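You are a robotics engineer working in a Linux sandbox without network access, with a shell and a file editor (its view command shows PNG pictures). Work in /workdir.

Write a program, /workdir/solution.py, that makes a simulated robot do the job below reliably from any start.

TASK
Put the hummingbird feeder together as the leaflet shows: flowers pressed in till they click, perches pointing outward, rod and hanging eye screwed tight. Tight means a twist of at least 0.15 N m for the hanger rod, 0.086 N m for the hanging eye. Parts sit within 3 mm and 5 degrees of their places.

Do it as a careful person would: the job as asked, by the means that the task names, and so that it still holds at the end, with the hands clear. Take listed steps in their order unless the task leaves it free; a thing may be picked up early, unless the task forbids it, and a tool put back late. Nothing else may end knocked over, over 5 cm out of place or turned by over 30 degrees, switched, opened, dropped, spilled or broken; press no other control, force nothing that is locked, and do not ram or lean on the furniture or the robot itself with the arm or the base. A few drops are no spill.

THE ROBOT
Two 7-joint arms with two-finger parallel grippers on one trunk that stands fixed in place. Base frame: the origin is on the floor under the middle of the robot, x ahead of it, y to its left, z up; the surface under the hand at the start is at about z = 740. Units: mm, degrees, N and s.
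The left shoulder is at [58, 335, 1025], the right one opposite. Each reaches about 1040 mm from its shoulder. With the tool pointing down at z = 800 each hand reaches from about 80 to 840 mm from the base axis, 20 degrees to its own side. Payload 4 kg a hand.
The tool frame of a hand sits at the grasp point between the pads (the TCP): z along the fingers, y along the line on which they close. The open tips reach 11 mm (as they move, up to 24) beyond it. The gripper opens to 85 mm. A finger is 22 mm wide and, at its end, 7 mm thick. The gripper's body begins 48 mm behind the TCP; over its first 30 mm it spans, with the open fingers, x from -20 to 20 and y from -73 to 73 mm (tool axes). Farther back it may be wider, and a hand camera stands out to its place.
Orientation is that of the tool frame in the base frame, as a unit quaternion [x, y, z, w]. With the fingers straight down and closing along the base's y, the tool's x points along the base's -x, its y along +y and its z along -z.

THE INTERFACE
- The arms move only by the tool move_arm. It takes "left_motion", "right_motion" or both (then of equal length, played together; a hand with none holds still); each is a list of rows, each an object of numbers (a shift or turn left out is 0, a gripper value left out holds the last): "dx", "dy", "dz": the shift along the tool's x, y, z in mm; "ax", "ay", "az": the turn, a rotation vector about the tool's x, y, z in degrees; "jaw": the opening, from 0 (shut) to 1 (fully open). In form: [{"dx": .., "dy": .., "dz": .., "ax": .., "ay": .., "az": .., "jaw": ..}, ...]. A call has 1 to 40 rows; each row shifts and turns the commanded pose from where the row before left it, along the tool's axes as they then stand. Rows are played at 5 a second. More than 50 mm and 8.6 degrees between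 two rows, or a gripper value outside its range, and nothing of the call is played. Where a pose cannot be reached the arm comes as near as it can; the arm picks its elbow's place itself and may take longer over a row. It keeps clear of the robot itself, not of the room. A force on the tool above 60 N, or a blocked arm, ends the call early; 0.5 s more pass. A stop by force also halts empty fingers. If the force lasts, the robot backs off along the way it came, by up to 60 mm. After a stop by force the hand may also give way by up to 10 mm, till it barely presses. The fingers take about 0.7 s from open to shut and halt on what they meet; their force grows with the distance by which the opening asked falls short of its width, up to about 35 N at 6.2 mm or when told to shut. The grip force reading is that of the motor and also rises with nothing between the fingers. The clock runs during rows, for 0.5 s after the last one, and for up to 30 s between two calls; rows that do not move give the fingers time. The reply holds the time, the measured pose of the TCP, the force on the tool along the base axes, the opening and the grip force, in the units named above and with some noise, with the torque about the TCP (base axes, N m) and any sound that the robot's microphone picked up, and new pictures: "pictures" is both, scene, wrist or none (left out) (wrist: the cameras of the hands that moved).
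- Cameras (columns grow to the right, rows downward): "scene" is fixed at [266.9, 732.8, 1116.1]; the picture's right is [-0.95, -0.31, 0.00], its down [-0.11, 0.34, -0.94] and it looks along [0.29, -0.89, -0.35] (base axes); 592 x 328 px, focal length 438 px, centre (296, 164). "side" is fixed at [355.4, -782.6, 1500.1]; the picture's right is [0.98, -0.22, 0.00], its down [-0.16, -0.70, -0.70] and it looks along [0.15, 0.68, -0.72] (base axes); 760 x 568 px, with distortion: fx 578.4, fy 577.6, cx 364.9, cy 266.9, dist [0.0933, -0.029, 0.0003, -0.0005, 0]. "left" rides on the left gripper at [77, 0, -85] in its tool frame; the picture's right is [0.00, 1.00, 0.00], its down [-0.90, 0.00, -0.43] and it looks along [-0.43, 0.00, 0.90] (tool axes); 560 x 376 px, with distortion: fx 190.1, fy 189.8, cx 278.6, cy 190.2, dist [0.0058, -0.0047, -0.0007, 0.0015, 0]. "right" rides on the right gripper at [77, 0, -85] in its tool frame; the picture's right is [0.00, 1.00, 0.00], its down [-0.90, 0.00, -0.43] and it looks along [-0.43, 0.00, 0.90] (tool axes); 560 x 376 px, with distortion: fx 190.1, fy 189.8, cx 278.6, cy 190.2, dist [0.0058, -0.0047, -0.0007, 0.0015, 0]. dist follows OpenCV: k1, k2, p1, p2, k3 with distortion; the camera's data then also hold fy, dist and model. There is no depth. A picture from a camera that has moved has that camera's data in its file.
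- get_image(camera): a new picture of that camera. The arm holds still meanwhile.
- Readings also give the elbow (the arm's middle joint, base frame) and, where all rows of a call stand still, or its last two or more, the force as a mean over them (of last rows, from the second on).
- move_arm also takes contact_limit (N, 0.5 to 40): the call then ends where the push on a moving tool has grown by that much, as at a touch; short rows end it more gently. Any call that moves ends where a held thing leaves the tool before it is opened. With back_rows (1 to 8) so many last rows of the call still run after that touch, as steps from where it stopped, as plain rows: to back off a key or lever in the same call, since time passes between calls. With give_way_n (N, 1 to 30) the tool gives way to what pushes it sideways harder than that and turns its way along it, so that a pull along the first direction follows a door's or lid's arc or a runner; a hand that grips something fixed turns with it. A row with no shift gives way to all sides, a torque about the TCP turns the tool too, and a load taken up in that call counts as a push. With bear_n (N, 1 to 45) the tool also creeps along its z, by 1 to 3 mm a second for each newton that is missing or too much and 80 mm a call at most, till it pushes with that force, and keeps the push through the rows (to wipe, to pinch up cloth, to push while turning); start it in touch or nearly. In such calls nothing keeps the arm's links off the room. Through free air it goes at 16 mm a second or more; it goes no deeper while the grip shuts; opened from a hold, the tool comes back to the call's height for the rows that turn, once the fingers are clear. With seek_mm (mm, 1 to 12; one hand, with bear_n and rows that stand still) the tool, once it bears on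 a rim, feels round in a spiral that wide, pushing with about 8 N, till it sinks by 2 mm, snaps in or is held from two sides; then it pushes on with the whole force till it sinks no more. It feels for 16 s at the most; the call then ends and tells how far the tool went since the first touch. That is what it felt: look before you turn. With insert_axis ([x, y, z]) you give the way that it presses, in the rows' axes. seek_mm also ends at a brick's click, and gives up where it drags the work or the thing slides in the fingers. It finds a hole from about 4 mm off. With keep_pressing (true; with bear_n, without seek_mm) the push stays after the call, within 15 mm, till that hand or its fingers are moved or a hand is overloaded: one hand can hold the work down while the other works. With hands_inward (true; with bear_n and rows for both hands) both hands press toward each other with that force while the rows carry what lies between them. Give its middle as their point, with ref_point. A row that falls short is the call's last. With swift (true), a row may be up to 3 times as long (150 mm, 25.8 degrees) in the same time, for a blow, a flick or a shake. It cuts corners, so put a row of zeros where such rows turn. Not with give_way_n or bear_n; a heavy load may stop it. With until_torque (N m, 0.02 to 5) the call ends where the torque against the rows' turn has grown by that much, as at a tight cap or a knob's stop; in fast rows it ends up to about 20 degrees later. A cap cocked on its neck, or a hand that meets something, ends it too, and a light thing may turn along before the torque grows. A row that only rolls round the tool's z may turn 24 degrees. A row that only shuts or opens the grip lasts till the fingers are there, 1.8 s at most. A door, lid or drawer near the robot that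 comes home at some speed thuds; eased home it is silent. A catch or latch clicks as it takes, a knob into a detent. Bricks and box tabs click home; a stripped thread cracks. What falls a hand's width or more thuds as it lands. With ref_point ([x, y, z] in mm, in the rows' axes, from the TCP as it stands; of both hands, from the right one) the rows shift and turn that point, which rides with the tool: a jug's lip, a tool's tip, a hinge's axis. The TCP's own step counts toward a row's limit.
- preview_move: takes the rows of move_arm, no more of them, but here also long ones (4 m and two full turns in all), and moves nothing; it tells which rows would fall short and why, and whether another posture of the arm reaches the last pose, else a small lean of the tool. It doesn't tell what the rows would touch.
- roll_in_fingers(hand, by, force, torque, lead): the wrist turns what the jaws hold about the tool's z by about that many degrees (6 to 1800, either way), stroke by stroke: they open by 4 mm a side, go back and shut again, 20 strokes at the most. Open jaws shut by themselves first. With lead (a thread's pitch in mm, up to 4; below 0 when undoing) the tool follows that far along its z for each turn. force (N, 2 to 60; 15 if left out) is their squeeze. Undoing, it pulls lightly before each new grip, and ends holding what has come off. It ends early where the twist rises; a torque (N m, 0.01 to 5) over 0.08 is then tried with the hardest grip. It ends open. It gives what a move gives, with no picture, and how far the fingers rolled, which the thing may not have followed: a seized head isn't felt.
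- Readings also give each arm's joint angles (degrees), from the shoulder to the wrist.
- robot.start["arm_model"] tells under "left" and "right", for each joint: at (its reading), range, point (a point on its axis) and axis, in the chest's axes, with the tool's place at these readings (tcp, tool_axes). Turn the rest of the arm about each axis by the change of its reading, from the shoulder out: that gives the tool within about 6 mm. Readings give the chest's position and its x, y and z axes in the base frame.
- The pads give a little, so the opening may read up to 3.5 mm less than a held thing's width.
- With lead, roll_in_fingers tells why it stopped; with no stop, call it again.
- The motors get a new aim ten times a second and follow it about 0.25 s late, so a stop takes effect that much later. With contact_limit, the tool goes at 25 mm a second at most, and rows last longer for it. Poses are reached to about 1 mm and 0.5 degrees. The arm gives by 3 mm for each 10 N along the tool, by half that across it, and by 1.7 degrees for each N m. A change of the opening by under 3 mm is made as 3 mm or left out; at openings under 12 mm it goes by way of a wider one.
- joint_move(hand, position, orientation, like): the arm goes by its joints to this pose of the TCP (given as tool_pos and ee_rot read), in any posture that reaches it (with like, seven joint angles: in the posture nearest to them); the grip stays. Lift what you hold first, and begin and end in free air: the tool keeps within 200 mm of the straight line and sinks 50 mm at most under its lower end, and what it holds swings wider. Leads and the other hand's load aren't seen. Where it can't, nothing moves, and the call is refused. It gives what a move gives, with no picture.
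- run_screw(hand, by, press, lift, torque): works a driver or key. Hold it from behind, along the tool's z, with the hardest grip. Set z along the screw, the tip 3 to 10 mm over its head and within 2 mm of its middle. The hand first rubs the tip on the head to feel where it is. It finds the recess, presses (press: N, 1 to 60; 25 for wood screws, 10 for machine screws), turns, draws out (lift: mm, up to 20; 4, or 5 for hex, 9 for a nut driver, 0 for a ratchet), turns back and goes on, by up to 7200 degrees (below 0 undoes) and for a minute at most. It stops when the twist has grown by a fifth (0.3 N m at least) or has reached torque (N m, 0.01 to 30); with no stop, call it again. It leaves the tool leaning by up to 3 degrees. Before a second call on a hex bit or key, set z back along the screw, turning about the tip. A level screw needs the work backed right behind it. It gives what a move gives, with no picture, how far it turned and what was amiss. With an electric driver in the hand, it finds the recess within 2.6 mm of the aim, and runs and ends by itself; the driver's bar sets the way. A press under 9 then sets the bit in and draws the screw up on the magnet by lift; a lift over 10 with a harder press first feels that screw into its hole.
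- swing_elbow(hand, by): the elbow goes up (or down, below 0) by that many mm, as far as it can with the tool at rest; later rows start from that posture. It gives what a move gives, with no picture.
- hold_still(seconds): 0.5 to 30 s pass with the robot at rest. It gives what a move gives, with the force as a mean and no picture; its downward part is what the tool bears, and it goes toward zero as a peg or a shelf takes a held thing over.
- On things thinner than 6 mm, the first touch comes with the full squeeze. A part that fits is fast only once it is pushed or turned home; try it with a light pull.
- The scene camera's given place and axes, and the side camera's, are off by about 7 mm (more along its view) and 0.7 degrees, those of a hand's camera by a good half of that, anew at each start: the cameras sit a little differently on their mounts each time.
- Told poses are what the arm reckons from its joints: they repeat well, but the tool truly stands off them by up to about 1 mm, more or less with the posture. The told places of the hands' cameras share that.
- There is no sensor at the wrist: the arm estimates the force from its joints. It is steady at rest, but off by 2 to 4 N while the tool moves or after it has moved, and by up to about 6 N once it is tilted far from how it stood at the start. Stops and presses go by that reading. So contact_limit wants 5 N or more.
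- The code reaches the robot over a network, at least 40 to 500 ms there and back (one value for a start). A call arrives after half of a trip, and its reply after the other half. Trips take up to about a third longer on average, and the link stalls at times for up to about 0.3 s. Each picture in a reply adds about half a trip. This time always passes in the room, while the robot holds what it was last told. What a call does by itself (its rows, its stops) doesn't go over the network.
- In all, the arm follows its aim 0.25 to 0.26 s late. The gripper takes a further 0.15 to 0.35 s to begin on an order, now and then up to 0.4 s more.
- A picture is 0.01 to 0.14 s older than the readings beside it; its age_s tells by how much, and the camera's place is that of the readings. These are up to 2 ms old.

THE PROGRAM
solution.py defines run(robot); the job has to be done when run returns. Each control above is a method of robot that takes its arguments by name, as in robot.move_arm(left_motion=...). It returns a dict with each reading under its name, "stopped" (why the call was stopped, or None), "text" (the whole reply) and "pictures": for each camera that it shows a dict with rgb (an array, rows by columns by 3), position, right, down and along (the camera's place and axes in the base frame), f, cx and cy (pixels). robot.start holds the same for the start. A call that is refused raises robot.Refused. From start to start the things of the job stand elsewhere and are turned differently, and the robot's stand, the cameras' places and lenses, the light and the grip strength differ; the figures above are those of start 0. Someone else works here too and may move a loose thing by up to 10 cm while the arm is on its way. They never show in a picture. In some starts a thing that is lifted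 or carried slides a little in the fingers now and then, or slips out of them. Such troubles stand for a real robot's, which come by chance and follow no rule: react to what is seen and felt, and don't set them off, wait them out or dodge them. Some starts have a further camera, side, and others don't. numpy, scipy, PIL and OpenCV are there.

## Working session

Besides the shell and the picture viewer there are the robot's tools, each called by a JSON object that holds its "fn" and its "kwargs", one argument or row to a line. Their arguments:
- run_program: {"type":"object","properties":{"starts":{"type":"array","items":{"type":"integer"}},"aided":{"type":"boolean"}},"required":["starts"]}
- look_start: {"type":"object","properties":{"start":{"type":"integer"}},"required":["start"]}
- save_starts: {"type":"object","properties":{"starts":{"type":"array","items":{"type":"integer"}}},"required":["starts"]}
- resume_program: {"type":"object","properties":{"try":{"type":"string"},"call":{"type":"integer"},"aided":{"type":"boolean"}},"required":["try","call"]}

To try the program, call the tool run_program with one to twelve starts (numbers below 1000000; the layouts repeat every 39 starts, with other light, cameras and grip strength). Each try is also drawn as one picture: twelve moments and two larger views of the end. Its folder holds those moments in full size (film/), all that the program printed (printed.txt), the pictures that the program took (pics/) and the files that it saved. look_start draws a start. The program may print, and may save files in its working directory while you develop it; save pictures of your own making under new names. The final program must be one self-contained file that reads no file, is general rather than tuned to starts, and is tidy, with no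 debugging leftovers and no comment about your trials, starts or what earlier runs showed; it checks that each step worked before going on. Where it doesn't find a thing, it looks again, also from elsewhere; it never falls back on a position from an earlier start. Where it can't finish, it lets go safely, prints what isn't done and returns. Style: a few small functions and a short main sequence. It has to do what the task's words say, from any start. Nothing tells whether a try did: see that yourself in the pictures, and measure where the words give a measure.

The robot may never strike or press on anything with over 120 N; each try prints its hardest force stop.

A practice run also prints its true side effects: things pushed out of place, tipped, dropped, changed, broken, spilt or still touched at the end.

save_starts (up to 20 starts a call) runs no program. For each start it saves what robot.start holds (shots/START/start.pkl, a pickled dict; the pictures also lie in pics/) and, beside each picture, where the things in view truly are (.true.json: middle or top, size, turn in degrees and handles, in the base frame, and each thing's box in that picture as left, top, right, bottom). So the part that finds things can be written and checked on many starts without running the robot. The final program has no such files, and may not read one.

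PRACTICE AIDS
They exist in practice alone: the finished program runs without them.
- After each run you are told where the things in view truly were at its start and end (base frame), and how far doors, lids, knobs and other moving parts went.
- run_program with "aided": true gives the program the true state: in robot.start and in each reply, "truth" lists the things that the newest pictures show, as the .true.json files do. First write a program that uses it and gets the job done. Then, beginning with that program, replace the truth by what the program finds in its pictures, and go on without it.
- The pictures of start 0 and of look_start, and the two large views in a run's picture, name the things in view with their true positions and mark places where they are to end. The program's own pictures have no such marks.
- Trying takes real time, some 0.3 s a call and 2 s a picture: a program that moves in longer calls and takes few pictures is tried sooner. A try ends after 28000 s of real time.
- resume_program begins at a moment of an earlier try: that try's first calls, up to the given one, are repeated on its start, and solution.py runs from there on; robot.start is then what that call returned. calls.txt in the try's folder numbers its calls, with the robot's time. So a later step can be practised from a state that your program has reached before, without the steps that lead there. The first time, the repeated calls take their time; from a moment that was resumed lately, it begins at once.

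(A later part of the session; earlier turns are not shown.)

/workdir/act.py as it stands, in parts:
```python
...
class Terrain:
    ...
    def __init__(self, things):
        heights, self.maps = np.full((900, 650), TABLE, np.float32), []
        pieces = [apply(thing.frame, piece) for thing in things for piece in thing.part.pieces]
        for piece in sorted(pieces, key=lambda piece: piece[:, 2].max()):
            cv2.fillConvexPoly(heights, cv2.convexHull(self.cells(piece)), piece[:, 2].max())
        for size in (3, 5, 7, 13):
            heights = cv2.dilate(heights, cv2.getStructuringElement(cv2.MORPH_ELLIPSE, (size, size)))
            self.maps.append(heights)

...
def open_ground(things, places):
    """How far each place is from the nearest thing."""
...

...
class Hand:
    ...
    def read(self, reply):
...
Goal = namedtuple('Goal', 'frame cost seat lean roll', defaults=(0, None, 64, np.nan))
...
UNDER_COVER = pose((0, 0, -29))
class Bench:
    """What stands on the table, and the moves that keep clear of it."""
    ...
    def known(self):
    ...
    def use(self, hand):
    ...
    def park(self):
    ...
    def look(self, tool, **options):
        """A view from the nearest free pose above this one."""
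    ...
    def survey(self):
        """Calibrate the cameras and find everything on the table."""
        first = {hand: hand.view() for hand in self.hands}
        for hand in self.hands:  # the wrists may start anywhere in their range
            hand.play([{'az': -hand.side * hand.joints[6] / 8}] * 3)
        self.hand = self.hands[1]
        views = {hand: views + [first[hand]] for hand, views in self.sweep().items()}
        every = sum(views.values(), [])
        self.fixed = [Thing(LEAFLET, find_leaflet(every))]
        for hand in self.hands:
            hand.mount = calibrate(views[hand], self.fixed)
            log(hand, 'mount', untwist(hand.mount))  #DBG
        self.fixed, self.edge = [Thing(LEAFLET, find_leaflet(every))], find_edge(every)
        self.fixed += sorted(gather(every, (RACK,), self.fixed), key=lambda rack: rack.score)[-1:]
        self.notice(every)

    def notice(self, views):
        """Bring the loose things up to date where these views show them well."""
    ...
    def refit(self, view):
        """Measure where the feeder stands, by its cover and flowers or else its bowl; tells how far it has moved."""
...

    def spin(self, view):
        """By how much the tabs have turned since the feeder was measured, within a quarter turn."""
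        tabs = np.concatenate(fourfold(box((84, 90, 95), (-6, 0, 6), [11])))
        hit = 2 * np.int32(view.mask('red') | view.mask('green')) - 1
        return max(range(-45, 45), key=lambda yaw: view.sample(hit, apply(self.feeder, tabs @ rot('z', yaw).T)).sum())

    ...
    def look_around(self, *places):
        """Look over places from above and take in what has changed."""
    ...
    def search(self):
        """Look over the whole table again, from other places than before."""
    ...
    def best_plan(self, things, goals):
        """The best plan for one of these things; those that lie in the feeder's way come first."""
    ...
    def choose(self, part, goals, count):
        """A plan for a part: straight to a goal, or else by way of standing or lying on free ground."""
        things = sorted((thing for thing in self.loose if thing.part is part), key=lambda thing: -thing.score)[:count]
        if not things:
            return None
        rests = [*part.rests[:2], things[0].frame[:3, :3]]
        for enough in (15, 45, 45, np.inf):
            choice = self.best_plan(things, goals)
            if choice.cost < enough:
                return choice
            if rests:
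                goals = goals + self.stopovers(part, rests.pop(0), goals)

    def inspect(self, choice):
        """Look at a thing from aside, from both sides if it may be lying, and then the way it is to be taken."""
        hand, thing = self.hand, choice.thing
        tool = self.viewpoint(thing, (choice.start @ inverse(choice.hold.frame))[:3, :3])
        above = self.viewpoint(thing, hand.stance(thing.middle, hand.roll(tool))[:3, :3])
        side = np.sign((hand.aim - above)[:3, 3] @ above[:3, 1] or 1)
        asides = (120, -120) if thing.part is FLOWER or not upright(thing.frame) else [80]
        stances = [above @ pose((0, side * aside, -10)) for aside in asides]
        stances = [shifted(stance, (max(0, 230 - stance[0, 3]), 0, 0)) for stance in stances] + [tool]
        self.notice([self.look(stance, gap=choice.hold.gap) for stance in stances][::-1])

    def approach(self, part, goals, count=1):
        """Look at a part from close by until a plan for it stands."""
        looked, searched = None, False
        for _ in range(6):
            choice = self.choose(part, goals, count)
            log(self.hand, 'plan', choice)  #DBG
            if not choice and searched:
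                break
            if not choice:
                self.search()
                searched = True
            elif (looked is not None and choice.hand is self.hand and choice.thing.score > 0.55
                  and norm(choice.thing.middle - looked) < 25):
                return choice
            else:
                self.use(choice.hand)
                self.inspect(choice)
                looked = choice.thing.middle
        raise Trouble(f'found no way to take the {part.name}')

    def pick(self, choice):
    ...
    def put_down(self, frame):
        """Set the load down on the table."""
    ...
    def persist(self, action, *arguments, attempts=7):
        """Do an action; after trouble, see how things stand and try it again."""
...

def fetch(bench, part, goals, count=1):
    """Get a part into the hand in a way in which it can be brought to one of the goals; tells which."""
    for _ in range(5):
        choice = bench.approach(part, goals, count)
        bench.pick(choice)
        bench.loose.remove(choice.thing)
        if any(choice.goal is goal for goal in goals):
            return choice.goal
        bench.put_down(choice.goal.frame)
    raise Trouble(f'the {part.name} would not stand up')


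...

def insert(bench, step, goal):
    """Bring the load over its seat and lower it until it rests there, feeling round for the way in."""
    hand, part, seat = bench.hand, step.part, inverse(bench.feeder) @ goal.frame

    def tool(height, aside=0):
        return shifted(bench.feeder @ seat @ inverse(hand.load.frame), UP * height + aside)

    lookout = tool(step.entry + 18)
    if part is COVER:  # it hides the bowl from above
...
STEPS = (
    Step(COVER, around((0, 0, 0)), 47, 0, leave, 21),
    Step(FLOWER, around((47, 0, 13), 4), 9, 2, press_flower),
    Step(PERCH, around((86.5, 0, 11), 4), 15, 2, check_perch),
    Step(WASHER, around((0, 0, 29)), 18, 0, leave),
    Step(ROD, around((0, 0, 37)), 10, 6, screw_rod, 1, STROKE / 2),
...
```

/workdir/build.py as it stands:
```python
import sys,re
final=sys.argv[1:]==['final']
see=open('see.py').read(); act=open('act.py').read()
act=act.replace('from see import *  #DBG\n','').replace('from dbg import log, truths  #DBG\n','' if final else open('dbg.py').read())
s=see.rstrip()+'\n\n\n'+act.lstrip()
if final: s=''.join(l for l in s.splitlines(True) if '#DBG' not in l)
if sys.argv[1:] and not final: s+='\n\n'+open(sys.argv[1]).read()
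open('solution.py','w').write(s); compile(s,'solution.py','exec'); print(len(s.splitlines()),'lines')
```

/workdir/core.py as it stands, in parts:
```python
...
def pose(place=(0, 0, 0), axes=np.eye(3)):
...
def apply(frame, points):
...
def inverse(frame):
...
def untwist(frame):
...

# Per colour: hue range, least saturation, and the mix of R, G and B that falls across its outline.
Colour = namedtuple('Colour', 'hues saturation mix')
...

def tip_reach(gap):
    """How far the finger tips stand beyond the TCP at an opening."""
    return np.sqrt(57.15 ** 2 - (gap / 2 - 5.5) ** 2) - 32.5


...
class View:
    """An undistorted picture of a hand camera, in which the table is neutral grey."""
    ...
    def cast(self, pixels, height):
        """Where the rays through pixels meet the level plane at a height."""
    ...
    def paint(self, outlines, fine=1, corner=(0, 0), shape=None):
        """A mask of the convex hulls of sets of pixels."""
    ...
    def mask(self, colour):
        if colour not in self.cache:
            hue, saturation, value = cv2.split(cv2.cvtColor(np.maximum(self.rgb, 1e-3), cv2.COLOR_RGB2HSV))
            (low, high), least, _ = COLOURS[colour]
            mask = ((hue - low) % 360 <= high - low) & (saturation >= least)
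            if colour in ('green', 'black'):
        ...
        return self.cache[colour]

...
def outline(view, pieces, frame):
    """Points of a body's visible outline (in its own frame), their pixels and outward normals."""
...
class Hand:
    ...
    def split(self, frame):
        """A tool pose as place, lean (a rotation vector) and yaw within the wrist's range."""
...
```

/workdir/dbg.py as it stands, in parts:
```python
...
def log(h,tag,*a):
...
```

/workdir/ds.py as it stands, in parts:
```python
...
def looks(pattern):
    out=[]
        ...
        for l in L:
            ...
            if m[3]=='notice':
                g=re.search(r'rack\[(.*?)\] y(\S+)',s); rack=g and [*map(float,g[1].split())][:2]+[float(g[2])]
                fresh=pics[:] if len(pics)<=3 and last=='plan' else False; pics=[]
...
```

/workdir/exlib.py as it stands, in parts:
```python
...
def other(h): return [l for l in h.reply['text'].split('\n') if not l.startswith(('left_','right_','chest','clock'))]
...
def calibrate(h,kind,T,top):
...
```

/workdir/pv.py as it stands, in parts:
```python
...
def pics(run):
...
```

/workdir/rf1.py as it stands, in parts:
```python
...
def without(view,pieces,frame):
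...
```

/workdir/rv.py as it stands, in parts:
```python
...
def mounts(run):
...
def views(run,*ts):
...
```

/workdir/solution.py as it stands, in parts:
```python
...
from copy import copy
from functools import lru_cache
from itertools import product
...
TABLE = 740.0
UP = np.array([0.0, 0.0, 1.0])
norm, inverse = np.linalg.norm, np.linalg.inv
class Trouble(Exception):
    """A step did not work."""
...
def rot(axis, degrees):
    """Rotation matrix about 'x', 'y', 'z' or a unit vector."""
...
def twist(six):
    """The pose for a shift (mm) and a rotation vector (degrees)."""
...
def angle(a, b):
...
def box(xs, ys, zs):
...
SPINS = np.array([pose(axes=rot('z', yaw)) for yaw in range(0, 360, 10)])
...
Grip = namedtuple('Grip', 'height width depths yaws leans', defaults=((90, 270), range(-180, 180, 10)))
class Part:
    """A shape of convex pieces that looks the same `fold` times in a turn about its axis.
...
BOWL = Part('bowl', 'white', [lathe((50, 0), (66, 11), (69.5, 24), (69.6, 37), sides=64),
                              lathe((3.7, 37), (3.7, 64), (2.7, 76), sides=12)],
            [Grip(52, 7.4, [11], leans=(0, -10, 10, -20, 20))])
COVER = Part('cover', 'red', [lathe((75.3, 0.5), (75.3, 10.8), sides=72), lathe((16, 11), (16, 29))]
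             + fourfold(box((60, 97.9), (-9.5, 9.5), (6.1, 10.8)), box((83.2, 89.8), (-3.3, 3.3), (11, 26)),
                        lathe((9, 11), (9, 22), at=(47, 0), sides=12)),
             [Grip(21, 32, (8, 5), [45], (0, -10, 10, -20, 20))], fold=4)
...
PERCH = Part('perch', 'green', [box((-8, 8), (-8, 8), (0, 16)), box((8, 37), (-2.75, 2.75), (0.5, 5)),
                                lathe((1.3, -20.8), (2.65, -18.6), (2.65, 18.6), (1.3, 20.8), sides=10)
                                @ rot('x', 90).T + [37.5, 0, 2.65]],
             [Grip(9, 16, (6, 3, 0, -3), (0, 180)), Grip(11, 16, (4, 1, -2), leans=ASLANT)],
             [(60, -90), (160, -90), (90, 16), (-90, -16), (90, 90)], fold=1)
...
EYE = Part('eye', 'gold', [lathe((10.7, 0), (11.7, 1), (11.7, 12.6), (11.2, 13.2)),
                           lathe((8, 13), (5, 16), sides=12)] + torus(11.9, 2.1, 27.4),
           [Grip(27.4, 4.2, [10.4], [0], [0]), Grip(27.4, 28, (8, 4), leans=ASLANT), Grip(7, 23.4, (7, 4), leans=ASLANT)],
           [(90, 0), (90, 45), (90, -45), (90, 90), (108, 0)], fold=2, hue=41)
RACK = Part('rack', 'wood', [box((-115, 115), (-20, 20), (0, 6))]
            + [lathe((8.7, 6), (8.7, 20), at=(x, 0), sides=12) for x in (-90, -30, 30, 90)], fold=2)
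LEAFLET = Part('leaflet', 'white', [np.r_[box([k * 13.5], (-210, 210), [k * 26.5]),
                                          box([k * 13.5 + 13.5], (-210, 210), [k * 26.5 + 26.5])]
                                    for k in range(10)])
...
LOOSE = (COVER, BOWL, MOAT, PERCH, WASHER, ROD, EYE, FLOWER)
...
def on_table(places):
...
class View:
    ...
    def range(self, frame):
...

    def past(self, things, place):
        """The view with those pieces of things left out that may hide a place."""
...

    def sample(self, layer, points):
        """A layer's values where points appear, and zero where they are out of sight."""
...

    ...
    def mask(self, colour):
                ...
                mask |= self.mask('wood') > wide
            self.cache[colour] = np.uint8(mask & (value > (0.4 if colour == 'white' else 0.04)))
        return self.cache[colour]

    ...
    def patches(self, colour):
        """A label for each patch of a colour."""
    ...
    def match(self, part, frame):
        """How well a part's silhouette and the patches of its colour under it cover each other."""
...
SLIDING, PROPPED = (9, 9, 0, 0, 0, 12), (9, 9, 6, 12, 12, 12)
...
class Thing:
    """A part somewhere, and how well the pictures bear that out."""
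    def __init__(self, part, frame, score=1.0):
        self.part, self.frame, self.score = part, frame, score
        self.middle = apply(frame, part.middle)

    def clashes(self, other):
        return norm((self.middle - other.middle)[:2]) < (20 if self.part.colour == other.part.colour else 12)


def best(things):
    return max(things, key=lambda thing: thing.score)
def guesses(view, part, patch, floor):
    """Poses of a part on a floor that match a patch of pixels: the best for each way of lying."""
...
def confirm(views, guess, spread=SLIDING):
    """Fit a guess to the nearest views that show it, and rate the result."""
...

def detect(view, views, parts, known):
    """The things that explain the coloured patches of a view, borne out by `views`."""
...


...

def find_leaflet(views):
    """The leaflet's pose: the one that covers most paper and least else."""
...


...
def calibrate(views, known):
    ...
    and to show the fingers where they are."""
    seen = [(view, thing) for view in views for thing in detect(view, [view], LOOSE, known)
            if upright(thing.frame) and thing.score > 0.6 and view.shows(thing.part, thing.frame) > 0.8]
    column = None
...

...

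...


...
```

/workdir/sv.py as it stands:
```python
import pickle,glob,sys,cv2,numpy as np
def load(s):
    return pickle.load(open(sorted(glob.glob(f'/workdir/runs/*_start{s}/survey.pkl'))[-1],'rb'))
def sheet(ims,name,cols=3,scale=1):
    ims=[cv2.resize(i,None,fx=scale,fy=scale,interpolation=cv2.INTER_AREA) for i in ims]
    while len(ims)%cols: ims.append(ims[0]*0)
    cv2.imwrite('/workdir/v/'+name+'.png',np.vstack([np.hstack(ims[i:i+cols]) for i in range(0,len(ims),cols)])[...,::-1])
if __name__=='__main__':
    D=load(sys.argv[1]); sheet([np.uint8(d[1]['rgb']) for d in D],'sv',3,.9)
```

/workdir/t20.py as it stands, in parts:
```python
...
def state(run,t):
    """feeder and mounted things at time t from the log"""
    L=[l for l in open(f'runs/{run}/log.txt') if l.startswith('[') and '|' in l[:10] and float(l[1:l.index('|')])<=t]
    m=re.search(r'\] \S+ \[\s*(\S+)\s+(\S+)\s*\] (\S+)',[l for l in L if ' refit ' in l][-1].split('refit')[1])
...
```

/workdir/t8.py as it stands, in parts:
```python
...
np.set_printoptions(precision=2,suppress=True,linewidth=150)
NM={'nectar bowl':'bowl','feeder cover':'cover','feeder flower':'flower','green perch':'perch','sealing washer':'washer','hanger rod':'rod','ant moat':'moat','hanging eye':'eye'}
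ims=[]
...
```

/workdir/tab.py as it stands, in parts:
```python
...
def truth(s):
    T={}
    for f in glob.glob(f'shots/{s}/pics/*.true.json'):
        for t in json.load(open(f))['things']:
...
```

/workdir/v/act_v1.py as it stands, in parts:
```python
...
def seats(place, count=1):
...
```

View /workdir/v/m.png

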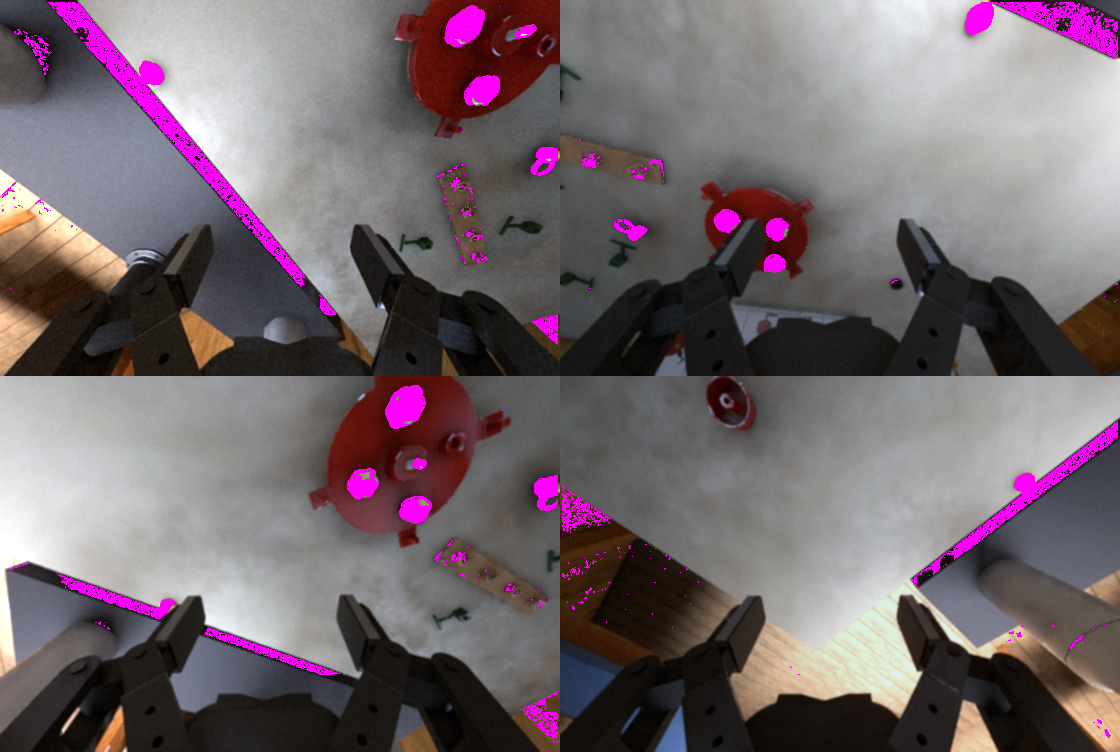

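```bash
cd /workdir && python - <<'E'
s=open('see.py').read()
old=s[s.index("# Per colour: hue range"):s.index("def tip_reach")]
new='''# Per colour: hue range, least saturation and brightness, and the mix of R, G and B that falls across its outline.
Colour = namedtuple('Colour', 'hues saturation value mix')
COLOURS = {
    'red': Colour((-40, 12), 0.2, 0.04, (1, -1, 0)),
    'wood': Colour((12, 31), 0.25, 0.04, (1, 0, -1)),
    'gold': Colour((32, 66), 0.30, 0.17, (0, 1, -1)),
    'green': Colour((75, 195), 0.10, 0.04, (-1, 0, 0)),
    'white': Colour((195, 290), 0.07, 0.4, (-0.7, 0, 1)),
    'black': Colour((-60, 300), 0.0, 0.04, (-1, 0, 0)),
}


'''
s=s.replace(old,new)
s=s.replace("(low, high), least, _ = COLOURS[colour]","(low, high), least, darkest, _ = COLOURS[colour]")
s=s.replace("np.uint8(mask & (value > (0.4 if colour == 'white' else 0.04)))","np.uint8(mask & (value > darkest))")
old=s[s.index("    def past(self"):s.index("    def sample(self")]
new='''    def past(self, things, place, colour=None):
        """The view without those pieces of things that may hide a place, or run together with a colour there."""
        eye, front = self.frame[:3, 3], []
        for thing in things:
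            front += [piece for piece in thing.pieces if thing.part.colour == colour
                      or piece[:, 2].max() > place[2] and norm(piece - eye, axis=1).min() < norm(place - eye)]
        return self.without(front, pose()) if front else self

'''
s=s.replace(old,new)
s=s.replace('''        self.middle = apply(frame, part.middle)

''','''        self.middle = apply(frame, part.middle)

    @cached_property
    def pieces(self):
        return [apply(self.frame, piece) for piece in self.part.pieces]

''')
s=s.replace("from functools import lru_cache","from functools import cached_property, lru_cache")
s=s.replace("< (20 if self.part.colour == other.part.colour else 12)","< (17 if self.part.colour == other.part.colour else 12)")
old=s[s.index("def detect("):s.index("def find_leaflet(")]
new='''def detect(view, views, colour, parts, known):
    """The things that explain the patches of a colour in a view, borne out by `views`."""
    things, labels = [], view.patches(colour)
    areas = np.bincount(labels.ravel())
    decks = [(thing.pieces[0][:, 2].max(), view.paint(thing.pieces[:1], pose()))
             for thing in known if thing.part in (COVER, RACK)]
    for thing in known:
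        if thing.part.colour in (colour, 'white'):
            covered = sum(deck for _, deck in decks) * (thing.part is BOWL)
            labels[cv2.dilate(view.paint(thing.pieces, pose()), np.ones((7, 7))) > covered] = 0
    for label in np.flatnonzero(np.bincount(labels.ravel(), minlength=len(areas))[1:] > 20 + 0.1 * areas[1:]) + 1:
        patch = np.argwhere(labels == label)[:, ::-1]
        floors = [TABLE] + [floor for floor, deck in decks if deck[labels == label].mean() > 0.5]
        place = view.cast(patch.mean(0), floors[-1] + 20)
        if not on_table(place):
            continue
        clear = view.past(known, place, colour)
        rivals = ranked(guess for part in parts if part.colour == colour
                        for floor in floors for guess in guesses(clear, part, patch, floor))
        if rivals:
            clear = [each.past(known, place, colour) for each in views if each.sample(each.free, place) or each is view]
            rivals = ranked(confirm(clear, guess) for guess in rivals[:6])
            if len(views) > 1 and rivals[0].score < 0.75:
                rivals += [confirm(clear, rival, PROPPED) for rival in rivals[:3]]
            things.append(best(rivals))
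    return things


def gather(views, parts, known, expected=()):
    """The things that the views show besides the known ones; of rival readings the best is kept."""
    things = []

    def enter(thing):
        rivals = [other for other in things + known if thing.clashes(other)]
        if thing.score > 0.36 and on_table(thing.middle) and all(
                thing.score > other.score and other not in known for other in rivals):
            things[:] = [other for other in things if other not in rivals] + [thing]

    for colour in dict.fromkeys(part.colour for part in parts):
        for thing in expected:
            if thing.part.colour == colour:
                beside = known + [other for other in expected if other is not thing]
                enter(confirm([view.past(beside, thing.middle, colour) for view in views], thing))
        for sure, view in product((0.8, 0.5), views):  # the second round looks beside what has been found
            for thing in detect(view, views, colour, parts, known + [thing for thing in things if thing.score > sure]):
                enter(thing)
    return things


'''
s=s.replace(old,new)
s=s.replace('''for view in views for thing in detect(view, [view], LOOSE, known)
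            if upright''','''for view in views for colour in COLOURS for thing in detect(view, [view], colour, LOOSE, known)
            if upright''')
open('see.py','w').write(s)
E
python t20.py 18 23 23b 26 28b; (python t8.py 0 5 18 30 > v/a.txt 2>&1 &  python t8.py 27 38 12 9 > v/b.txt 2>&1; wait); cat v/a.txt v/b.txt | cut -c1-200; ls runs/*/survey.pkl | wc -l
```

```text
18 3.4 [ 457.31 -102.67] [rod[586.6 352.7 740. ] y1 t0 s0.68; flower[576.5 341.1 752.7] y-119 t90 s0.84] [array([586.58, 352.74, 804.25]), array([567.81, 345.87, 752.7 ])]
23 2.1 [536.05  39.59] [flower[208.6 222.8 759.8] y0 t180 s0.82] [array([208.63, 222.78, 749.9 ])]
23b 4.7 [536.05  39.59] [flower[208.  223.1 759.8] y1 t180 s0.86] [array([207.97, 223.12, 749.9 ])]
26 1.4 [552.41 -19.9 ] [flower[504.8 -95.2 742.4] y-168 t50 s0.81] [array([503.26, -87.81, 748.72])]
28b 0.2 [598.68  -8.82] [] []
Traceback (most recent call last):
  File "/workdir/t8.py", line 9, in <module>
    D=load(s); t=time.time()
  File "/workdir/sv.py", line 3, in load
    return pickle.load(open(sorted(glob.glob(f'/workdir/runs/*_start{s}/survey.pkl'))[-1],'rb'))
                            ~~~~~~~~~~~~~~~~~~~~~~~~~~~~~~~~~~~~~~~~~~~~~~~~~~~~~~~~~^^^^
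IndexError: list index out of range
Traceback (most recent call last):
  File "/workdir/t8.py", line 9, in <module>
    D=load(s); t=time.time()
  File "/workdir/sv.py", line 3, in load
    return pickle.load(open(sorted(glob.glob(f'/workdir/runs/*_start{s}/survey.pkl'))[-1],'rb'))
                            ~~~~~~~~~~~~~~~~~~~~~~~~~~~~~~~~~~~~~~~~~~~~~~~~~~~~~~~~~^^^^
IndexError: list index out of range
6
```

```bash
cd /workdir && ls shots | wc -l; ls shots/27 shots/27/pics 2>/dev/null | head -20; ls runs | grep -E '^02[35]'; python -c "
import json,glob
f=glob.glob('shots/27/pics/*left.true.json')+glob.glob('shots/27/*left.true.json'); print(f); print(json.load(open(f[0])))" | cut -c1-900
```

```text
39
shots/27:
pics
start.pkl

shots/27/pics:
000_left.json
000_left.png
000_left.true.json
000_right.json
000_right.png
000_right.true.json
000_scene.json
000_scene.png
000_scene.true.json
000_side.json
000_side.png
000_side.true.json
023_start1
023_start10
023_start12
023_start16
023_start18
023_start19
023_start20
023_start21
023_start22
023_start23
023_start24
023_start3
025_start18
025_start21
025_start23
025_start25
025_start26
025_start27
025_start28
025_start29
025_start30
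025_start31
025_start32
025_start38
['shots/27/pics/000_left.true.json']
{'time_s': 0.0, 'things': [{'name': 'nectar bowl', 'centre': [629.0, 8.0, 778.0], 'size': [140.0, 140.0, 76.0], 'yaw': 116.0, 'tilt': 0, 'foot_top_z': [740.0, 816.0], 'box': [149, 178, 220, 239]}, {'name': 'feeder cover', 'centre': [435.0, 247.0, 754.0], 'size': [154.0, 154.0, 29.0], 'yaw': 64.0, 'tilt': 0, 'foot_top_z': [740.0, 769.0], 'box': [250, 39, 364, 162]}, {'name': 'green perch', 'centre': [715.0, -268.0, 748.0], 'size': [48.0, 42.0, 16.0], 'yaw': 86.0, 'tilt': 0, 'foot_top_z': [740.0, 756.0], 'box': [66, 228, 97, 243]}, {'name': 'green perch', 'centre': [563.0, -439.0, 748.0], 'size': [48.0, 42.0, 16.0], 'yaw': -18.0, 'tilt': 0, 'foot_top_z': [740.0, 756.0]}, {'name': 'green perch', 'centre': [665.0, -138.0, 748.0], 'size': [48.0, 42.0, 16.0], 'yaw': 33.0, 'tilt': 0, 'foot_top_z': [740.0, 756.0], 'box': [115, 208, 145, 229]}, {'name': 'green perch', 'centre': [663.0, -402.0, 74
```

```bash
cd /workdir && cat > t22.py <<'E'
"""offline survey on the recorded pictures of runs"""
from rv import *
from rv import _f
import sys,time,glob
NM={'nectar bowl':'bowl','feeder cover':'cover','feeder flower':'flower','green perch':'perch','sealing washer':'washer','hanger rod':'rod','ant moat':'moat','hanging eye':'eye'}
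def mid(t): return apply(t.frame,(16,0,8)) if t.part is PERCH else t.middle
for run in sys.argv[1:]:
    s=int(run.split('start')[1])%39; P=pics(run)[:12]; V={'left':[],'right':[]}
    for f in [p[1] for p in P]+[f'runs/{run}/pics/000_{h}.png' for h in V]:
        p=json.load(open(f[:-4]+'.json')); p['rgb']=cv2.imread(f)[...,::-1]
        V[f.split('_')[-1][:-4]].append(View(p,np.eye(4),85))
    A=V['left']+V['right']; t=time.time(); K=[Thing(LEAFLET,find_leaflet(A))]
    M=[untwist(calibrate(V[h],K)) for h in V]; M0=[untwist(m) for m in mounts(run).values()]
    K=[Thing(LEAFLET,find_leaflet(A))]; t1=time.time()
    K+=ranked(gather(A,(RACK,),K))[:1]; T=gather(A,LOOSE,K)
    tr={(NM.get(t['name']),tuple(t['centre'])):t for f in glob.glob(f'shots/{s}/pics/*.true.json') for t in json.load(open(f))['things']}
    print(run,'time',round(t1-t),round(time.time()-t1),'dmount',abs(np.subtract(M,M0)).max(0).round(1),'rack',K[1:] and round(K[1].score,2),'low',np.sort([t.score for t in T])[:3].round(2))
    used=set()
    for th in T:
        c=[(norm(mid(th)-k[1]),k) for k in tr if k[0]==th.part.name]
        d,k=min(c) if c else(99,None); used.add(k if d<15 else None)
        if d>5 or abs(angle(th.frame[:3,2],UP)-tr[k]['tilt'])>15: print('    off',th.part.name,mid(th).round(),round(th.score,2),'tilt',round(angle(th.frame[:3,2],UP)),k and ((mid(th)-k[1]).round(),tr[k]['tilt']))
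    m=[(k,tr[k]['tilt']) for k in tr if k not in used and k[0]]
    if m: print('    MISSING',m)
    sys.stdout.flush()
E
R=$(ls runs | grep -E '^025'); Q=$(ls runs | grep -E '^023' | grep -vE 'start(18|21|23)$'); (OMP_NUM_THREADS=1 timeout 570 python t22.py $R > v/a.txt 2>&1 & OMP_NUM_THREADS=1 timeout 570 python t22.py $Q > v/b.txt 2>&1; wait); cat v/a.txt v/b.txt | cut -c1-200
```

```text
025_start18 time 15 20 dmount [0.  0.3 0.  0.  0.  0. ] rack 0.57 low [0.48 0.6  0.73]
    off moat [742. 343. 756.] 0.92 tilt 169 (array([-1.,  1.,  1.]), 0)
025_start21 time 15 19 dmount [0. 0. 0. 0. 0. 0.] rack 0.73 low [0.53 0.56 0.61]
025_start23 time 15 24 dmount [0.1 0.3 0.4 0.  0.  0.1] rack 0.83 low [0.64 0.67 0.68]
025_start25 time 14 14 dmount [0. 0. 0. 0. 0. 0.] rack 0.72 low [0.61 0.72 0.79]
025_start26 time 14 8 dmount [0.  0.1 0.  0.  0.  0. ] rack 0.84 low [0.74 0.77 0.79]
025_start27 time 17 9 dmount [0. 0. 0. 0. 0. 0.] rack 0.85 low [0.79 0.83 0.85]
025_start28 time 13 11 dmount [0.  0.2 0.  0.  0.  0. ] rack 0.93 low [0.62 0.84 0.86]
025_start29 time 13 16 dmount [0.1 0.5 0.2 0.1 0.  0. ] rack 0.73 low [0.76 0.77 0.78]
025_start30 time 15 11 dmount [0.  0.2 0.1 0.  0.  0. ] rack 0.86 low [0.74 0.79 0.86]
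025_start31 time 17 17 dmount [0.  0.1 0.1 0.  0.  0. ] rack 0.79 low [0.71 0.74 0.78]
025_start32 time 16 14 dmount [0. 0. 0. 0. 0. 0.] rack 0.82 low [0.56 0.69 0.78]
    off washer [453. 221. 753.] 0.56 tilt 90 (array([-53., -41.,   9.]), 0)
025_start38 time 18 12 dmount [0.  0.1 0.  0.  0.  0. ] rack 0.84 low [0.75 0.76 0.81]
023_start1 time 15 14 dmount [0.  0.1 0.3 0.  0.  0. ] rack 0.86 low [0.64 0.66 0.68]
023_start10 time 15 14 dmount [0.  0.2 0.3 0.  0.  0. ] rack 0.9 low [0.39 0.74 0.74]
    off eye [ 870. -628.  752.] 0.39 tilt 90 (array([ 193., -735.,   -0.]), 90)
023_start12 time 15 6 dmount [0.  0.3 0.1 0.  0.  0. ] rack 0.86 low [0.78 0.82 0.83]
023_start16 time 16 11 dmount [0.  0.1 0.1 0.  0.  0. ] rack 0.86 low [0.73 0.74 0.78]
023_start19 time 16 19 dmount [0.  0.4 0.2 0.1 0.  0. ] rack 0.83 low [0.56 0.7  0.75]
023_start20 time 16 11 dmount [0.1 0.2 0.  0.  0.  0. ] rack 0.82 low [0.67 0.78 0.81]
023_start22 time 14 13 dmount [0.1 0.1 0.  0.  0.  0.1] rack 0.87 low [0.64 0.78 0.79]
023_start24 time 16 15 dmount [0.  0.1 0.1 0.  0.  0. ] rack 0.74 low [0.45 0.49 0.5 ]
    off washer [561. 234. 753.] 0.49 tilt 90 (array([-146.,  270.,    9.]), 0)
    off eye [856. 600. 752.] 0.45 tilt 90 (array([406., 998.,   4.]), 108)
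023_start3 time 14 10 dmount [0.  0.1 0.1 0.  0.  0. ] rack 0.83 low [0.5  0.67 0.82]
    off washer [647. 220. 753.] 0.5 tilt 90 (array([-72., -81.,   9.]), 0)
```

```bash
cd /workdir && python - <<'E'
s=open('see.py').read()
s=s.replace("if thing.score > 0.36 and on_table","if thing.score > 0.4 and on_table")
open('see.py','w').write(s)
s=open('act.py').read()
s=s.replace("pieces = [apply(thing.frame, piece) for thing in things for piece in thing.part.pieces]\n        for piece in sorted(pieces, key","for piece in sorted((piece for thing in things for piece in thing.pieces), key")
s=s.replace("self.fixed += sorted(gather(every, (RACK,), self.fixed), key=lambda rack: rack.score)[-1:]","self.fixed += ranked(gather(every, (RACK,), self.fixed))[:1]")
s=s.replace('''        things = sorted((thing for thing in self.loose if thing.part is part), key=lambda thing: -thing.score)[:count]
''','''        things = [thing for thing in ranked(thing for thing in self.loose if thing.part is part)[:count]
                  if not self.overhangs(thing)]
''')
s=s.replace('''    def spin(self, view):''','''    def overhangs(self, thing):
        """Whether the cover hides too much of a thing to tell how it lies."""
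        x, y, z = apply(inverse(self.feeder), thing.middle)
        return len(self.mounted) > 1 and z < 0 and np.hypot(x, y) < 95

    def spin(self, view):''')
s=s.replace('''        self.notice([self.look(stance, gap=choice.hold.gap) for stance in stances][::-1])
''','''        views = [self.look(stance, gap=choice.hold.gap) for stance in stances]
        self.loose.remove(thing)
        self.notice(views[::-1])
''')
s=s.replace("choice.thing.score > 0.55","choice.thing.score > 0.48")
s=s.replace('''        """Look at a part from close by until a plan for it stands."""''','''        """Look at a part from close by until a plan for it stands; None if there is none."""''')
s=s.replace('''            if not choice and searched:
                break
''','''            if not choice and searched:
                return None
''')
s=s.replace('''                looked = choice.thing.middle
        raise Trouble(f'found no way to take the {part.name}')
''','''                looked = choice.thing.middle
        return None
''')
old=s[s.index("def fetch("):s.index("def insert(")]
new='''def best_site(bench, here, things):
    """Where both hands reach the feeder and things leave it room, and how much better that is than here."""
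    places = np.r_[[here], box(range(max(340, bench.edge + 100), 620, 10), range(-200, 201, 10), [TABLE])]
    room = np.min([open_ground([thing], places) + {COVER: 50, LEAFLET: -15}.get(thing.part, 0) for thing in things], 0)
    spans = np.array([norm((places - hand.shoulder)[:, :2], axis=1) for hand in bench.hands])
    merit = np.minimum(room, 150) - np.maximum(spans.max(0) - 610, 0) - 0.02 * norm(places - here, axis=1)
    log(bench.hand, 'site', places[0], merit[0], places[merit.argmax()], merit.max())  #DBG
    return [Goal(pose(places[merit.argmax()]) @ spin) for spin in SPINS], merit.max() - merit[0]


def move_feeder(bench):
    """Carry the feeder by its top to other free ground."""
    bowl, mounted = Thing(BOWL, bench.feeder @ UNDER_COVER), bench.mounted
    pieces = [apply(inverse(bowl.frame), piece) for thing in bench.known()[len(bench.fixed):] for piece in thing.pieces]
    grip = Grip(max(piece[:, 2].max() for piece in pieces) - 3, 6, [4], range(0, 360, 30), [0])
    whole = Thing(Part('feeder', 'red', pieces, [grip], fold=1), bowl.frame)
    choice = bench.best_plan([whole], best_site(bench, bowl.frame[:3, 3], [bowl] + bench.fixed + bench.loose)[0])
    log(bench.hand, 'move feeder', choice)  #DBG
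    if choice.hold:
        bench.use(choice.hand)
        bench.refit(bench.look(whole.frame @ inverse(choice.hold.frame) @ pose((0, 0, -25)), gap=38))
        bench.pick(choice._replace(start=bench.feeder @ UNDER_COVER))
        bench.mounted = []
        try:
            bench.put_down(choice.goal.frame)
        finally:
            bench.mounted = mounted
        bench.feeder = bench.loose.pop().frame @ inverse(UNDER_COVER)
        bench.look_around(bowl.middle)


def fetch(bench, part, goals, count=1):
    """Get a part into the hand in a way in which it can be brought to one of the goals; tells which."""
    for _ in range(5):
        choice = bench.approach(part, goals, count)
        if not choice:
            if bench.mounted:  # the feeder may hide the part or be in the way
                move_feeder(bench)
            raise Trouble(f'found no way to take the {part.name}')
        bench.pick(choice)
        bench.loose.remove(choice.thing)
        if any(choice.goal is goal for goal in goals):
            return choice.goal
        bench.put_down(choice.goal.frame)
    raise Trouble(f'the {part.name} would not stand up')


def site_bowl(bench):
    """Have the bowl stand where both hands reach it and the feeder has room."""
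    if not any(thing.part is BOWL for thing in bench.loose):
        bench.search()
        raise Trouble('the bowl was not found')
    bowl = best(thing for thing in bench.loose if thing.part is BOWL)
    goals, gain = best_site(bench, bowl.frame[:3, 3], bench.things(bowl))
    if gain > 15:
        bench.put_down(fetch(bench, BOWL, goals).frame)
        bowl = bench.loose[-1]
    bench.loose.remove(bowl)
    bench.feeder, bench.mounted = bowl.frame @ inverse(UNDER_COVER), [(BOWL, UNDER_COVER)]


'''
s=s.replace(old,new)
open('act.py','w').write(s)
E
cat xlib.py x3.py; grep -h ' site ' runs/02[35]*/log.txt | cut -c1-110; grep -n 'TROUBLE' runs/025_start27/log.txt | head -5 | cut -c1-100; grep -nE '^ *[0-9]+' runs/025_start27/calls.txt | awk '$0 ~ /8[0-2][0-9]\./' | head -12 | cut -c1-150
```

```text
def resumed(robot, mounts, feeder, yaw, upto, hand=0):
    if 'arm_model' not in robot.start:
        robot.start['arm_model']={'left':{'point':[0,[58,335,0]]},'right':{'point':[0,[58,-335,0]]}}
    b=Bench(robot)
    for h,m in zip(b.hands,mounts): h.mount=twist(np.array(m,float))
    b.hand=b.hands[hand]
    b.feeder=pose((*feeder,769),rot('z',yaw)); b.mounted=[(BOWL,UNDER_COVER)]+[(s.part,seat) for s in STEPS[:upto] for seat in s.seats]
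    b.edge=250
    return b
M7=([-0.76,1.7,9.32,0.5,0.12,-0.45],[3.95,-3.32,5.65,-0.27,0.14,-0.44])
def regrip(b,seat,above):
    h,palm=b.hand,80.5
    at=lambda z: pose(apply(b.feeder@seat,UP*(palm+z)),h.aim[:3,:3])
    h.go(at(above+2)); above=h.lower(at(-3))+1; h.jaws(0); return above,at(0)[2,3]
def run(robot):
    b=resumed(robot,(np.zeros(6),np.zeros(6)),(435.9,2.9),30.8,4); h=b.hand
    h.usual=[-16.8, 30.6, -51.4, 84.9, 24.2, 76.1, 0]
    b.hands[0].mount=twist(np.array(MOUNT))
    b.fixed=[Thing(LEAFLET,pose((900,0,740)))]
    b.loose=[Thing(ROD,pose((413,244,740)))]
    step=STEPS[4]; seat=step.seats[0]
    goal=fetch(b,ROD,[Goal(b.feeder@seat@s,0,seat,step.lean,step.roll) for s in SPINS])
    insert(b,step,goal); b.mounted.append((ROD,seat))
    stroke(b,STROKE,8,True)
    palm=seat[2,3]+80.5
    for mode in range(3):
        turn_back(b,palm+12,STROKE); h.lower(pose(apply(b.feeder,UP*(palm-4)),h.aim[:3,:3])); h.jaws(0)
        log(h,'rod',stroke(b,STROKE,14)-769-palm)
    turn_back(b,palm+12,STROKE)
[34.7|148] r site [ 389.23 -170.76  740.  ] 126.87 [ 390. -150.  740.] 139.58
[32.1|165] r site [510.37 -28.17 740.  ] 87.88 [430.   0. 740.] 138.30
[37.2|164] r site [658.34 -54.47 740.  ] -8.64 [510.  80. 740.] 100.85
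[32.3|99] r site [534.88   9.82 740.  ] 131.75 [540.  20. 740.] 139.77
[34.8|182] r site [ 456.16 -104.83  740.  ] 131.48 [460. -90. 740.] 139.69
[37.3|111] r site [ 719.7  -109.91  740.  ] -92.29 [390.  60. 740.] 121.79
[34.9|135] r site [620.79  31.8  740.  ] 79.30 [340. 100. 740.] 108.92
[32.8|167] r site [450.62 -59.63 740.  ] 119.50 [460. -40. 740.] 139.56
[32.0|105] r site [553.28 -41.81 740.  ] 112.97 [550. -20. 740.] 139.56
[33.2|161] r site [506.76 -99.63 740.  ] 88.27 [470. -70. 740.] 139.06
[31.4|151] r site [633.76 -49.99 740.  ] 52.99 [530.  50. 740.] 137.12
[43.8|230] r site [ 456.31 -104.83  740.  ] 131.09 [460. -90. 740.] 139.69
[41.5|226] r site [451.07 -59.55 740.  ] 119.42 [460. -40. 740.] 139.57
[46.9|231] r site [556.72  50.18 740.  ] 122.65 [540.  40. 740.] 139.61
[40.6|128] r site [619.6  -52.55 740.  ] 27.53 [ 360. -180.  740.] 134.22
[45.1|155] r site [559.44 -51.15 740.  ] 100.06 [550. -20. 740.] 139.35
[44.2|230] r site [628.53   8.26 740.  ] 67.60 [340. 120. 740.] 123.98
[98.0|285] r site [338.59 123.24 740.  ] 130.21 [338.59 123.24 740.  ] 130.21
[46.2|201] r site [ 642.65 -164.4   740.  ] -20.19 [340. -40. 740.] 126.99
[98.0|246] r site [ 533.38 -114.67  740.  ] 47.73 [600. -10. 740.] 107.28
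[45.9|186] r site [ 733.87 -120.45  742.39] -73.06 [560. -10. 740.] 135.88
[45.4|227] r site [623.64  93.54 740.  ] 27.62 [390. -50. 740.] 134.52
[40.2|228] r site [610.17 -69.05 740.  ] 34.94 [350. -80. 740.] 134.79
[43.8|236] r site [629.33 -88.59 740.  ] 40.88 [400.  40. 740.] 134.74
[41.0|238] r site [670.07  19.02 740.  ] 37.76 [340.  10. 740.] 113.85
54:[91.6|275] r TROUBLE a part slipped out of the fingers
127:[175.8|396] r TROUBLE a part slipped out of the fingers
332:[420.6|1158] r TROUBLE a part slipped out of the fingers
355:[444.2|1239] r TROUBLE a part slipped out of the fingers
609:[862.3|2673] r TROUBLE found no way to take the eye
311:311 800.6 s move_arm
312:312 802.8 s move_arm
313:313 804.9 s move_arm
314:314 809.5 s move_arm
315:315 811.2 s move_arm
316:316 814.0 s move_arm
317:317 815.4 s move_arm
318:318 825.5 s move_arm
319:319 828.1 s move_arm
```

```bash
cd /workdir && sed -i 's/np.minimum(room, 150)/np.minimum(room, 140)/' act.py && cat > mkres.py <<'E'
"""mkres.py RUN T: harness x6.py that goes on from time T of a run, and the call number"""
from t20 import *
import sys
run,t=sys.argv[1],float(sys.argv[2])
L=[l for l in open(f'runs/{run}/log.txt') if l.startswith('[') and '|' in l[:10] and float(l[1:l.index('|')])<=t]
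F,K=state(run,t); done=[(k,j) for th in K for k in (0,1,2) for j,s in enumerate(STEPS[k].seats) if th.part is STEPS[k].part and norm((F@s-th.frame)[:3,3])<1]
done+=[(k,0) for k in (3,4,5,6) if any(f'inserted {STEPS[k].part.name}' in l for l in L)]
m=re.search(r'rack\[(.*?)\] y(\S+)',[l for l in L if ' notice ' in l][-1]); M=mounts(run)
hand=[l for l in L if ' play ' in l[:25]][-1].split()[1]
open('x6.py','w').write(f'''
def run(robot):
    robot.start.setdefault('arm_model', {{'left':{{'point':[0,[58,335,0]]}},'right':{{'point':[0,[58,-335,0]]}}}})
    b=Bench(robot); b.hand=b.hands[{int(hand=='r')}]; b.edge=210
    for h,m in zip(b.hands,{[untwist(M[h]).round(3).tolist() for h in 'lr']}): h.mount=twist(np.array(m)); h.usual=[-16.8,30.6,-51.4,84.9,24.2,76.1,0]
    b.feeder=np.array({F.tolist()}); done={done}
    b.mounted=[(BOWL,UNDER_COVER)]+[(STEPS[k].part,STEPS[k].seats[j]) for k,j in done]
    b.fixed=[Thing(LEAFLET,np.array({K[-1].frame.tolist()})),Thing(RACK,pose({list(map(float,m[1].split()))},rot('z',{m[2]})))]
    b.search()
    todo=[s for k,s in enumerate(STEPS) for j in range(len(s.seats)) if (k,j) not in done][:{sys.argv[3] if len(sys.argv)>3 else 1}]
    for step in todo: b.persist(mount,step,attempts=4)
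    if todo[-1].part is EYE: b.persist(square_perches, attempts=3)
    b.park()
''')
print(done,hand,[l.strip() for l in open(f'runs/{run}/calls.txt') if re.match(r' *\d+ [\d.]+ s',l) and float(l.split()[1])<=t+.05][-2:])
E
python lv.py 025_start27 785 812 . 150; python mkres.py 025_start27 801; python build.py x6.py; grep -n 'arm_model' -A0 solution.py | head
```

```text
[785.1] l play 15  p=[347.9 110.1 886.2] roll=204 gap=17.3 F=[0.7, 5.5, 28] 
[786.3] l play 2  p=[347.4 109.3 886.7] roll=203 gap=17.3 F=[3.9, 1.1, 3.7] 
[788.3] l play 1  p=[347.5 109.4 886.7] roll=203 gap=38.3 F=[2.2, 0.2, -0.9] 
[789.7] l play 3 {sw} p=[344.2 109.7 904.6] roll=203 gap=38.3 F=[1.1, 0.6, -1.4] 
[791.2] l play 4 {sw, pic} p=[343.4 109.3 906.4] roll=180 gap=38.3 F=[1, -0.4, -2.2] 
[791.2] l refit [-3.51 -3.42 0. 0. 0. -1.26] 1.00 [347.79 108.9 ] 125.93 TRUE cover [348, 110, 783] y36 t0 perch [0, 0, 1, 0] rod[348, 110, 870]y-1
[792.9] l play 3 {sw} p=[347.5 109. 904.5] roll=180 gap=38.3 F=[1.1, 0.2, -0.1] 
[792.9] l plan cost 2.5 left moat[611.7 481. 740. ] y-4 t0 s0.98 w53.8 hc0 lean 0 roll 182 -> [348. 109. 896.] t0 seat MID [612. 481. 755.] TRUTH [([6
[792.9] l joints [72.90; 21.90; 46.70; 115.40; -20.30; 51.00; 23.00] [113.90; 178.00; 1413.10]
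[796.7] l play 14 {sw, pic} p=[592.9 392.8 858.2] roll=191 gap=66.4 F=[-0.2, -0.7, -2] 
[796.7] l joints [21.70; 49.60; 53.30; 84.20; -41.30; 67.10; 21.60] [364.10; 218.10; 1292.90]
[798.5] l play 4 {sw, pic} p=[569.8 468.7 847.7] roll=182 gap=66.4 F=[0, 0.6, -0.8] 
[798.5] l notice [washer[286.5 301.4 752.9] y103 t90 s0.60; eye[411.2 2.6 751.7] y74 t90 s0.83; moat[611.4 480.5 740. ] y-3 t0 s1.01] [leaflet[779.6 -
[798.5] l plan cost 0.5 left moat[611.4 480.5 740. ] y-3 t0 s1.01 w53.8 hc0 lean 0 roll 182 -> [348. 109. 896.] t0 seat MID [611. 480. 755.] TRUTH [([
[798.5] l joints [13.50; 49.40; 52.60; 86.80; -41.70; 64.80; 31.10] [376.00; 262.10; 1294.00]
[800.6] l play 5 {sw} p=[611. 480.3 795.9] roll=182 gap=66.4 F=[1, 0.3, -1.1] 
[802.8] l play 3 {cl: 6} p=[611.1 480.4 771. ] roll=182 gap=66.1 F=[0.1, 0.2, -1.7] 
[804.9] l play 1  p=[611.2 480.4 771.2] roll=182 gap=54 F=[0.1, 0.2, -1.7] 
[804.9] l joints [9.00; 59.60; 48.20; 79.50; -46.70; 61.70; 30.80] [422.10; 281.10; 1234.00]
[809.5] l play 19 {pic} p=[347.1 109.4 984.3] roll=194 gap=54 F=[0.4, -0.2, -2.1] TRUTH [([348, 109, 968], 69, 0)]
[809.5] l refit [0.31 -0.2 0. 0. 0. 0.04] 0.99 [347.77 109.27] 125.97 TRUE cover [348, 110, 783] y36 t0 perch [0, 0, 1, 0] rod[348, 110, 870]y-1
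[809.5] l held moat 0.45 0.45 0.80 0.83 [0.15 -0. -2.62 0. 4.58 -0. ] [347.41 109.32 968.3 ] 0.26
[811.2] l play 3  p=[347.5 109.4 969.1] roll=194 gap=54 F=[0.2, -0.5, -1.1] TRUTH [([349, 109, 953], 69, 0)]
[(0, 0), (1, 0), (1, 0), (1, 1), (1, 3), (2, 0), (2, 0), (2, 3), (2, 1), (3, 0), (4, 0)] l ['310 798.5 s move_arm', '311 800.6 s move_arm']
1491 lines
697:        self.shoulder = np.add(robot.start['chest position'], robot.start['arm_model'][name]['point'][1])
--
1481:    robot.start.setdefault('arm_model', {'left':{'point':[0,[58,335,0]]},'right':{'point':[0,[58,-335,0]]}})
```

```bash
cd /workdir && python - <<'E'
s=open('mkres.py').read()
s=s.replace("m=re.search(r'rack","if done[-1][0]>2: done=[(k,j) for k in range(done[-1][0]+1) for j in range(len(STEPS[k].seats))]\nm=re.search(r'rack")
open('mkres.py','w').write(s)
E
python lv.py 025_start27 811 826 . 100; python mkres.py 025_start27 815.4; python build.py x6.py
```

```text
[811.2] l play 3  p=[347.5 109.4 969.1] roll=194 gap=54 F=[0.2, -0.5, -1.1] TRUTH [([349, 109, 953],
[814] l play 4 {cl: 6} p=[347.4 109.9 927. ] roll=194 gap=54 F=[-0.2, -1, -1] TOUCHi TRUTH [([349, 1
[814] l inserted moat 0.00 [0. 0. 0.]
[815.4] l play 1  p=[347.4 109.9 927. ] roll=194 gap=66.1 F=[-0.1, -1.4, -1.6] 
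[815.4] l plan None
[815.4] l joints [77.70; 20.50; 52.60; 113.50; -19.40; 55.20; 8.60] [99.90; 182.90; 1417.00]
[825.5] l play 17 {sw, pic} p=[590. 119.6 919.2] roll=30 gap=84.8 F=[-0.4, -0.2, -0.9] 
[825.5] l joints [-4.20; 54.90; -61.40; 68.10; 46.60; 81.70; 120.80] [398.80; 364.10; 1271.20]
[(0, 0), (1, 0), (1, 1), (1, 2), (1, 3), (2, 0), (2, 1), (2, 2), (2, 3), (3, 0), (4, 0), (5, 0)] l ['316 814.0 s move_arm', '317 815.4 s move_arm']
1491 lines
```

{"fn": "resume_program", "kwargs": {
  "try": "025_start27",
  "call": 317,
  "aided": true
}}

```text
start 27: the program ran to its end; ended at 1202 s after 153 calls; force stops 0; side effects: none; picture: runs/026_start27/film.png
truly, at the start (base frame, mm): nectar bowl middle [629.0, 8.0, 778.0], turned 116.0 degrees; feeder cover middle [435.0, 247.0, 754.0], turned 64.0 degrees; green perch middle [715.0, -268.0, 748.0], turned 86.0 degrees; green perch middle [563.0, -439.0, 748.0], turned -18.0 degrees; green perch middle [665.0, -138.0, 748.0], turned 33.0 degrees; green perch middle [663.0, -402.0, 748.0], turned -78.0 degrees; sealing washer middle [635.0, 330.0, 744.0], turned -159.0 degrees; ant moat middle [612.0, 481.0, 755.0], turned 110.0 degrees; feeder flower middle [497.0, -33.0, 750.0], turned -101.0 degrees; feeder flower middle [694.0, -343.0, 750.0], turned -160.0 degrees; feeder flower middle [362.0, -120.0, 750.0], turned -107.0 degrees; feeder flower middle [294.0, -187.0, 750.0], turned -139.0 degrees; hanger rod middle [638.0, 390.0, 804.0], turned -57.0 degrees; hanging eye middle [432.0, -3.0, 752.0], turned 74.0 degrees
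truly, at the end (base frame, mm): nectar bowl middle [343.0, -139.0, 778.0], turned 26.0 degrees; feeder cover middle [343.0, -140.0, 783.0], turned -78.0 degrees; green perch middle [398.0, -53.0, 788.0], turned 58.0 degrees; green perch middle [257.0, -83.0, 788.0], turned 145.0 degrees; green perch middle [429.0, -196.0, 788.0], turned -33.0 degrees; green perch middle [286.0, -225.0, 788.0], turned -123.0 degrees; sealing washer middle [343.0, -139.0, 802.0], turned 42.0 degrees; ant moat middle [343.0, -139.0, 911.0], turned -1.0 degrees; feeder flower middle [382.0, -165.0, 792.0], turned -175.0 degrees; feeder flower middle [368.0, -100.0, 792.0], turned 147.0 degrees; feeder flower middle [317.0, -179.0, 792.0], turned 108.0 degrees; feeder flower middle [303.0, -114.0, 792.0], turned 123.0 degrees; hanger rod middle [343.0, -139.0, 870.0], turned -71.0 degrees; hanging eye middle [342.0, -139.0, 947.0], turned -36.0 degrees
Trying again: found no way to take the eye.
```

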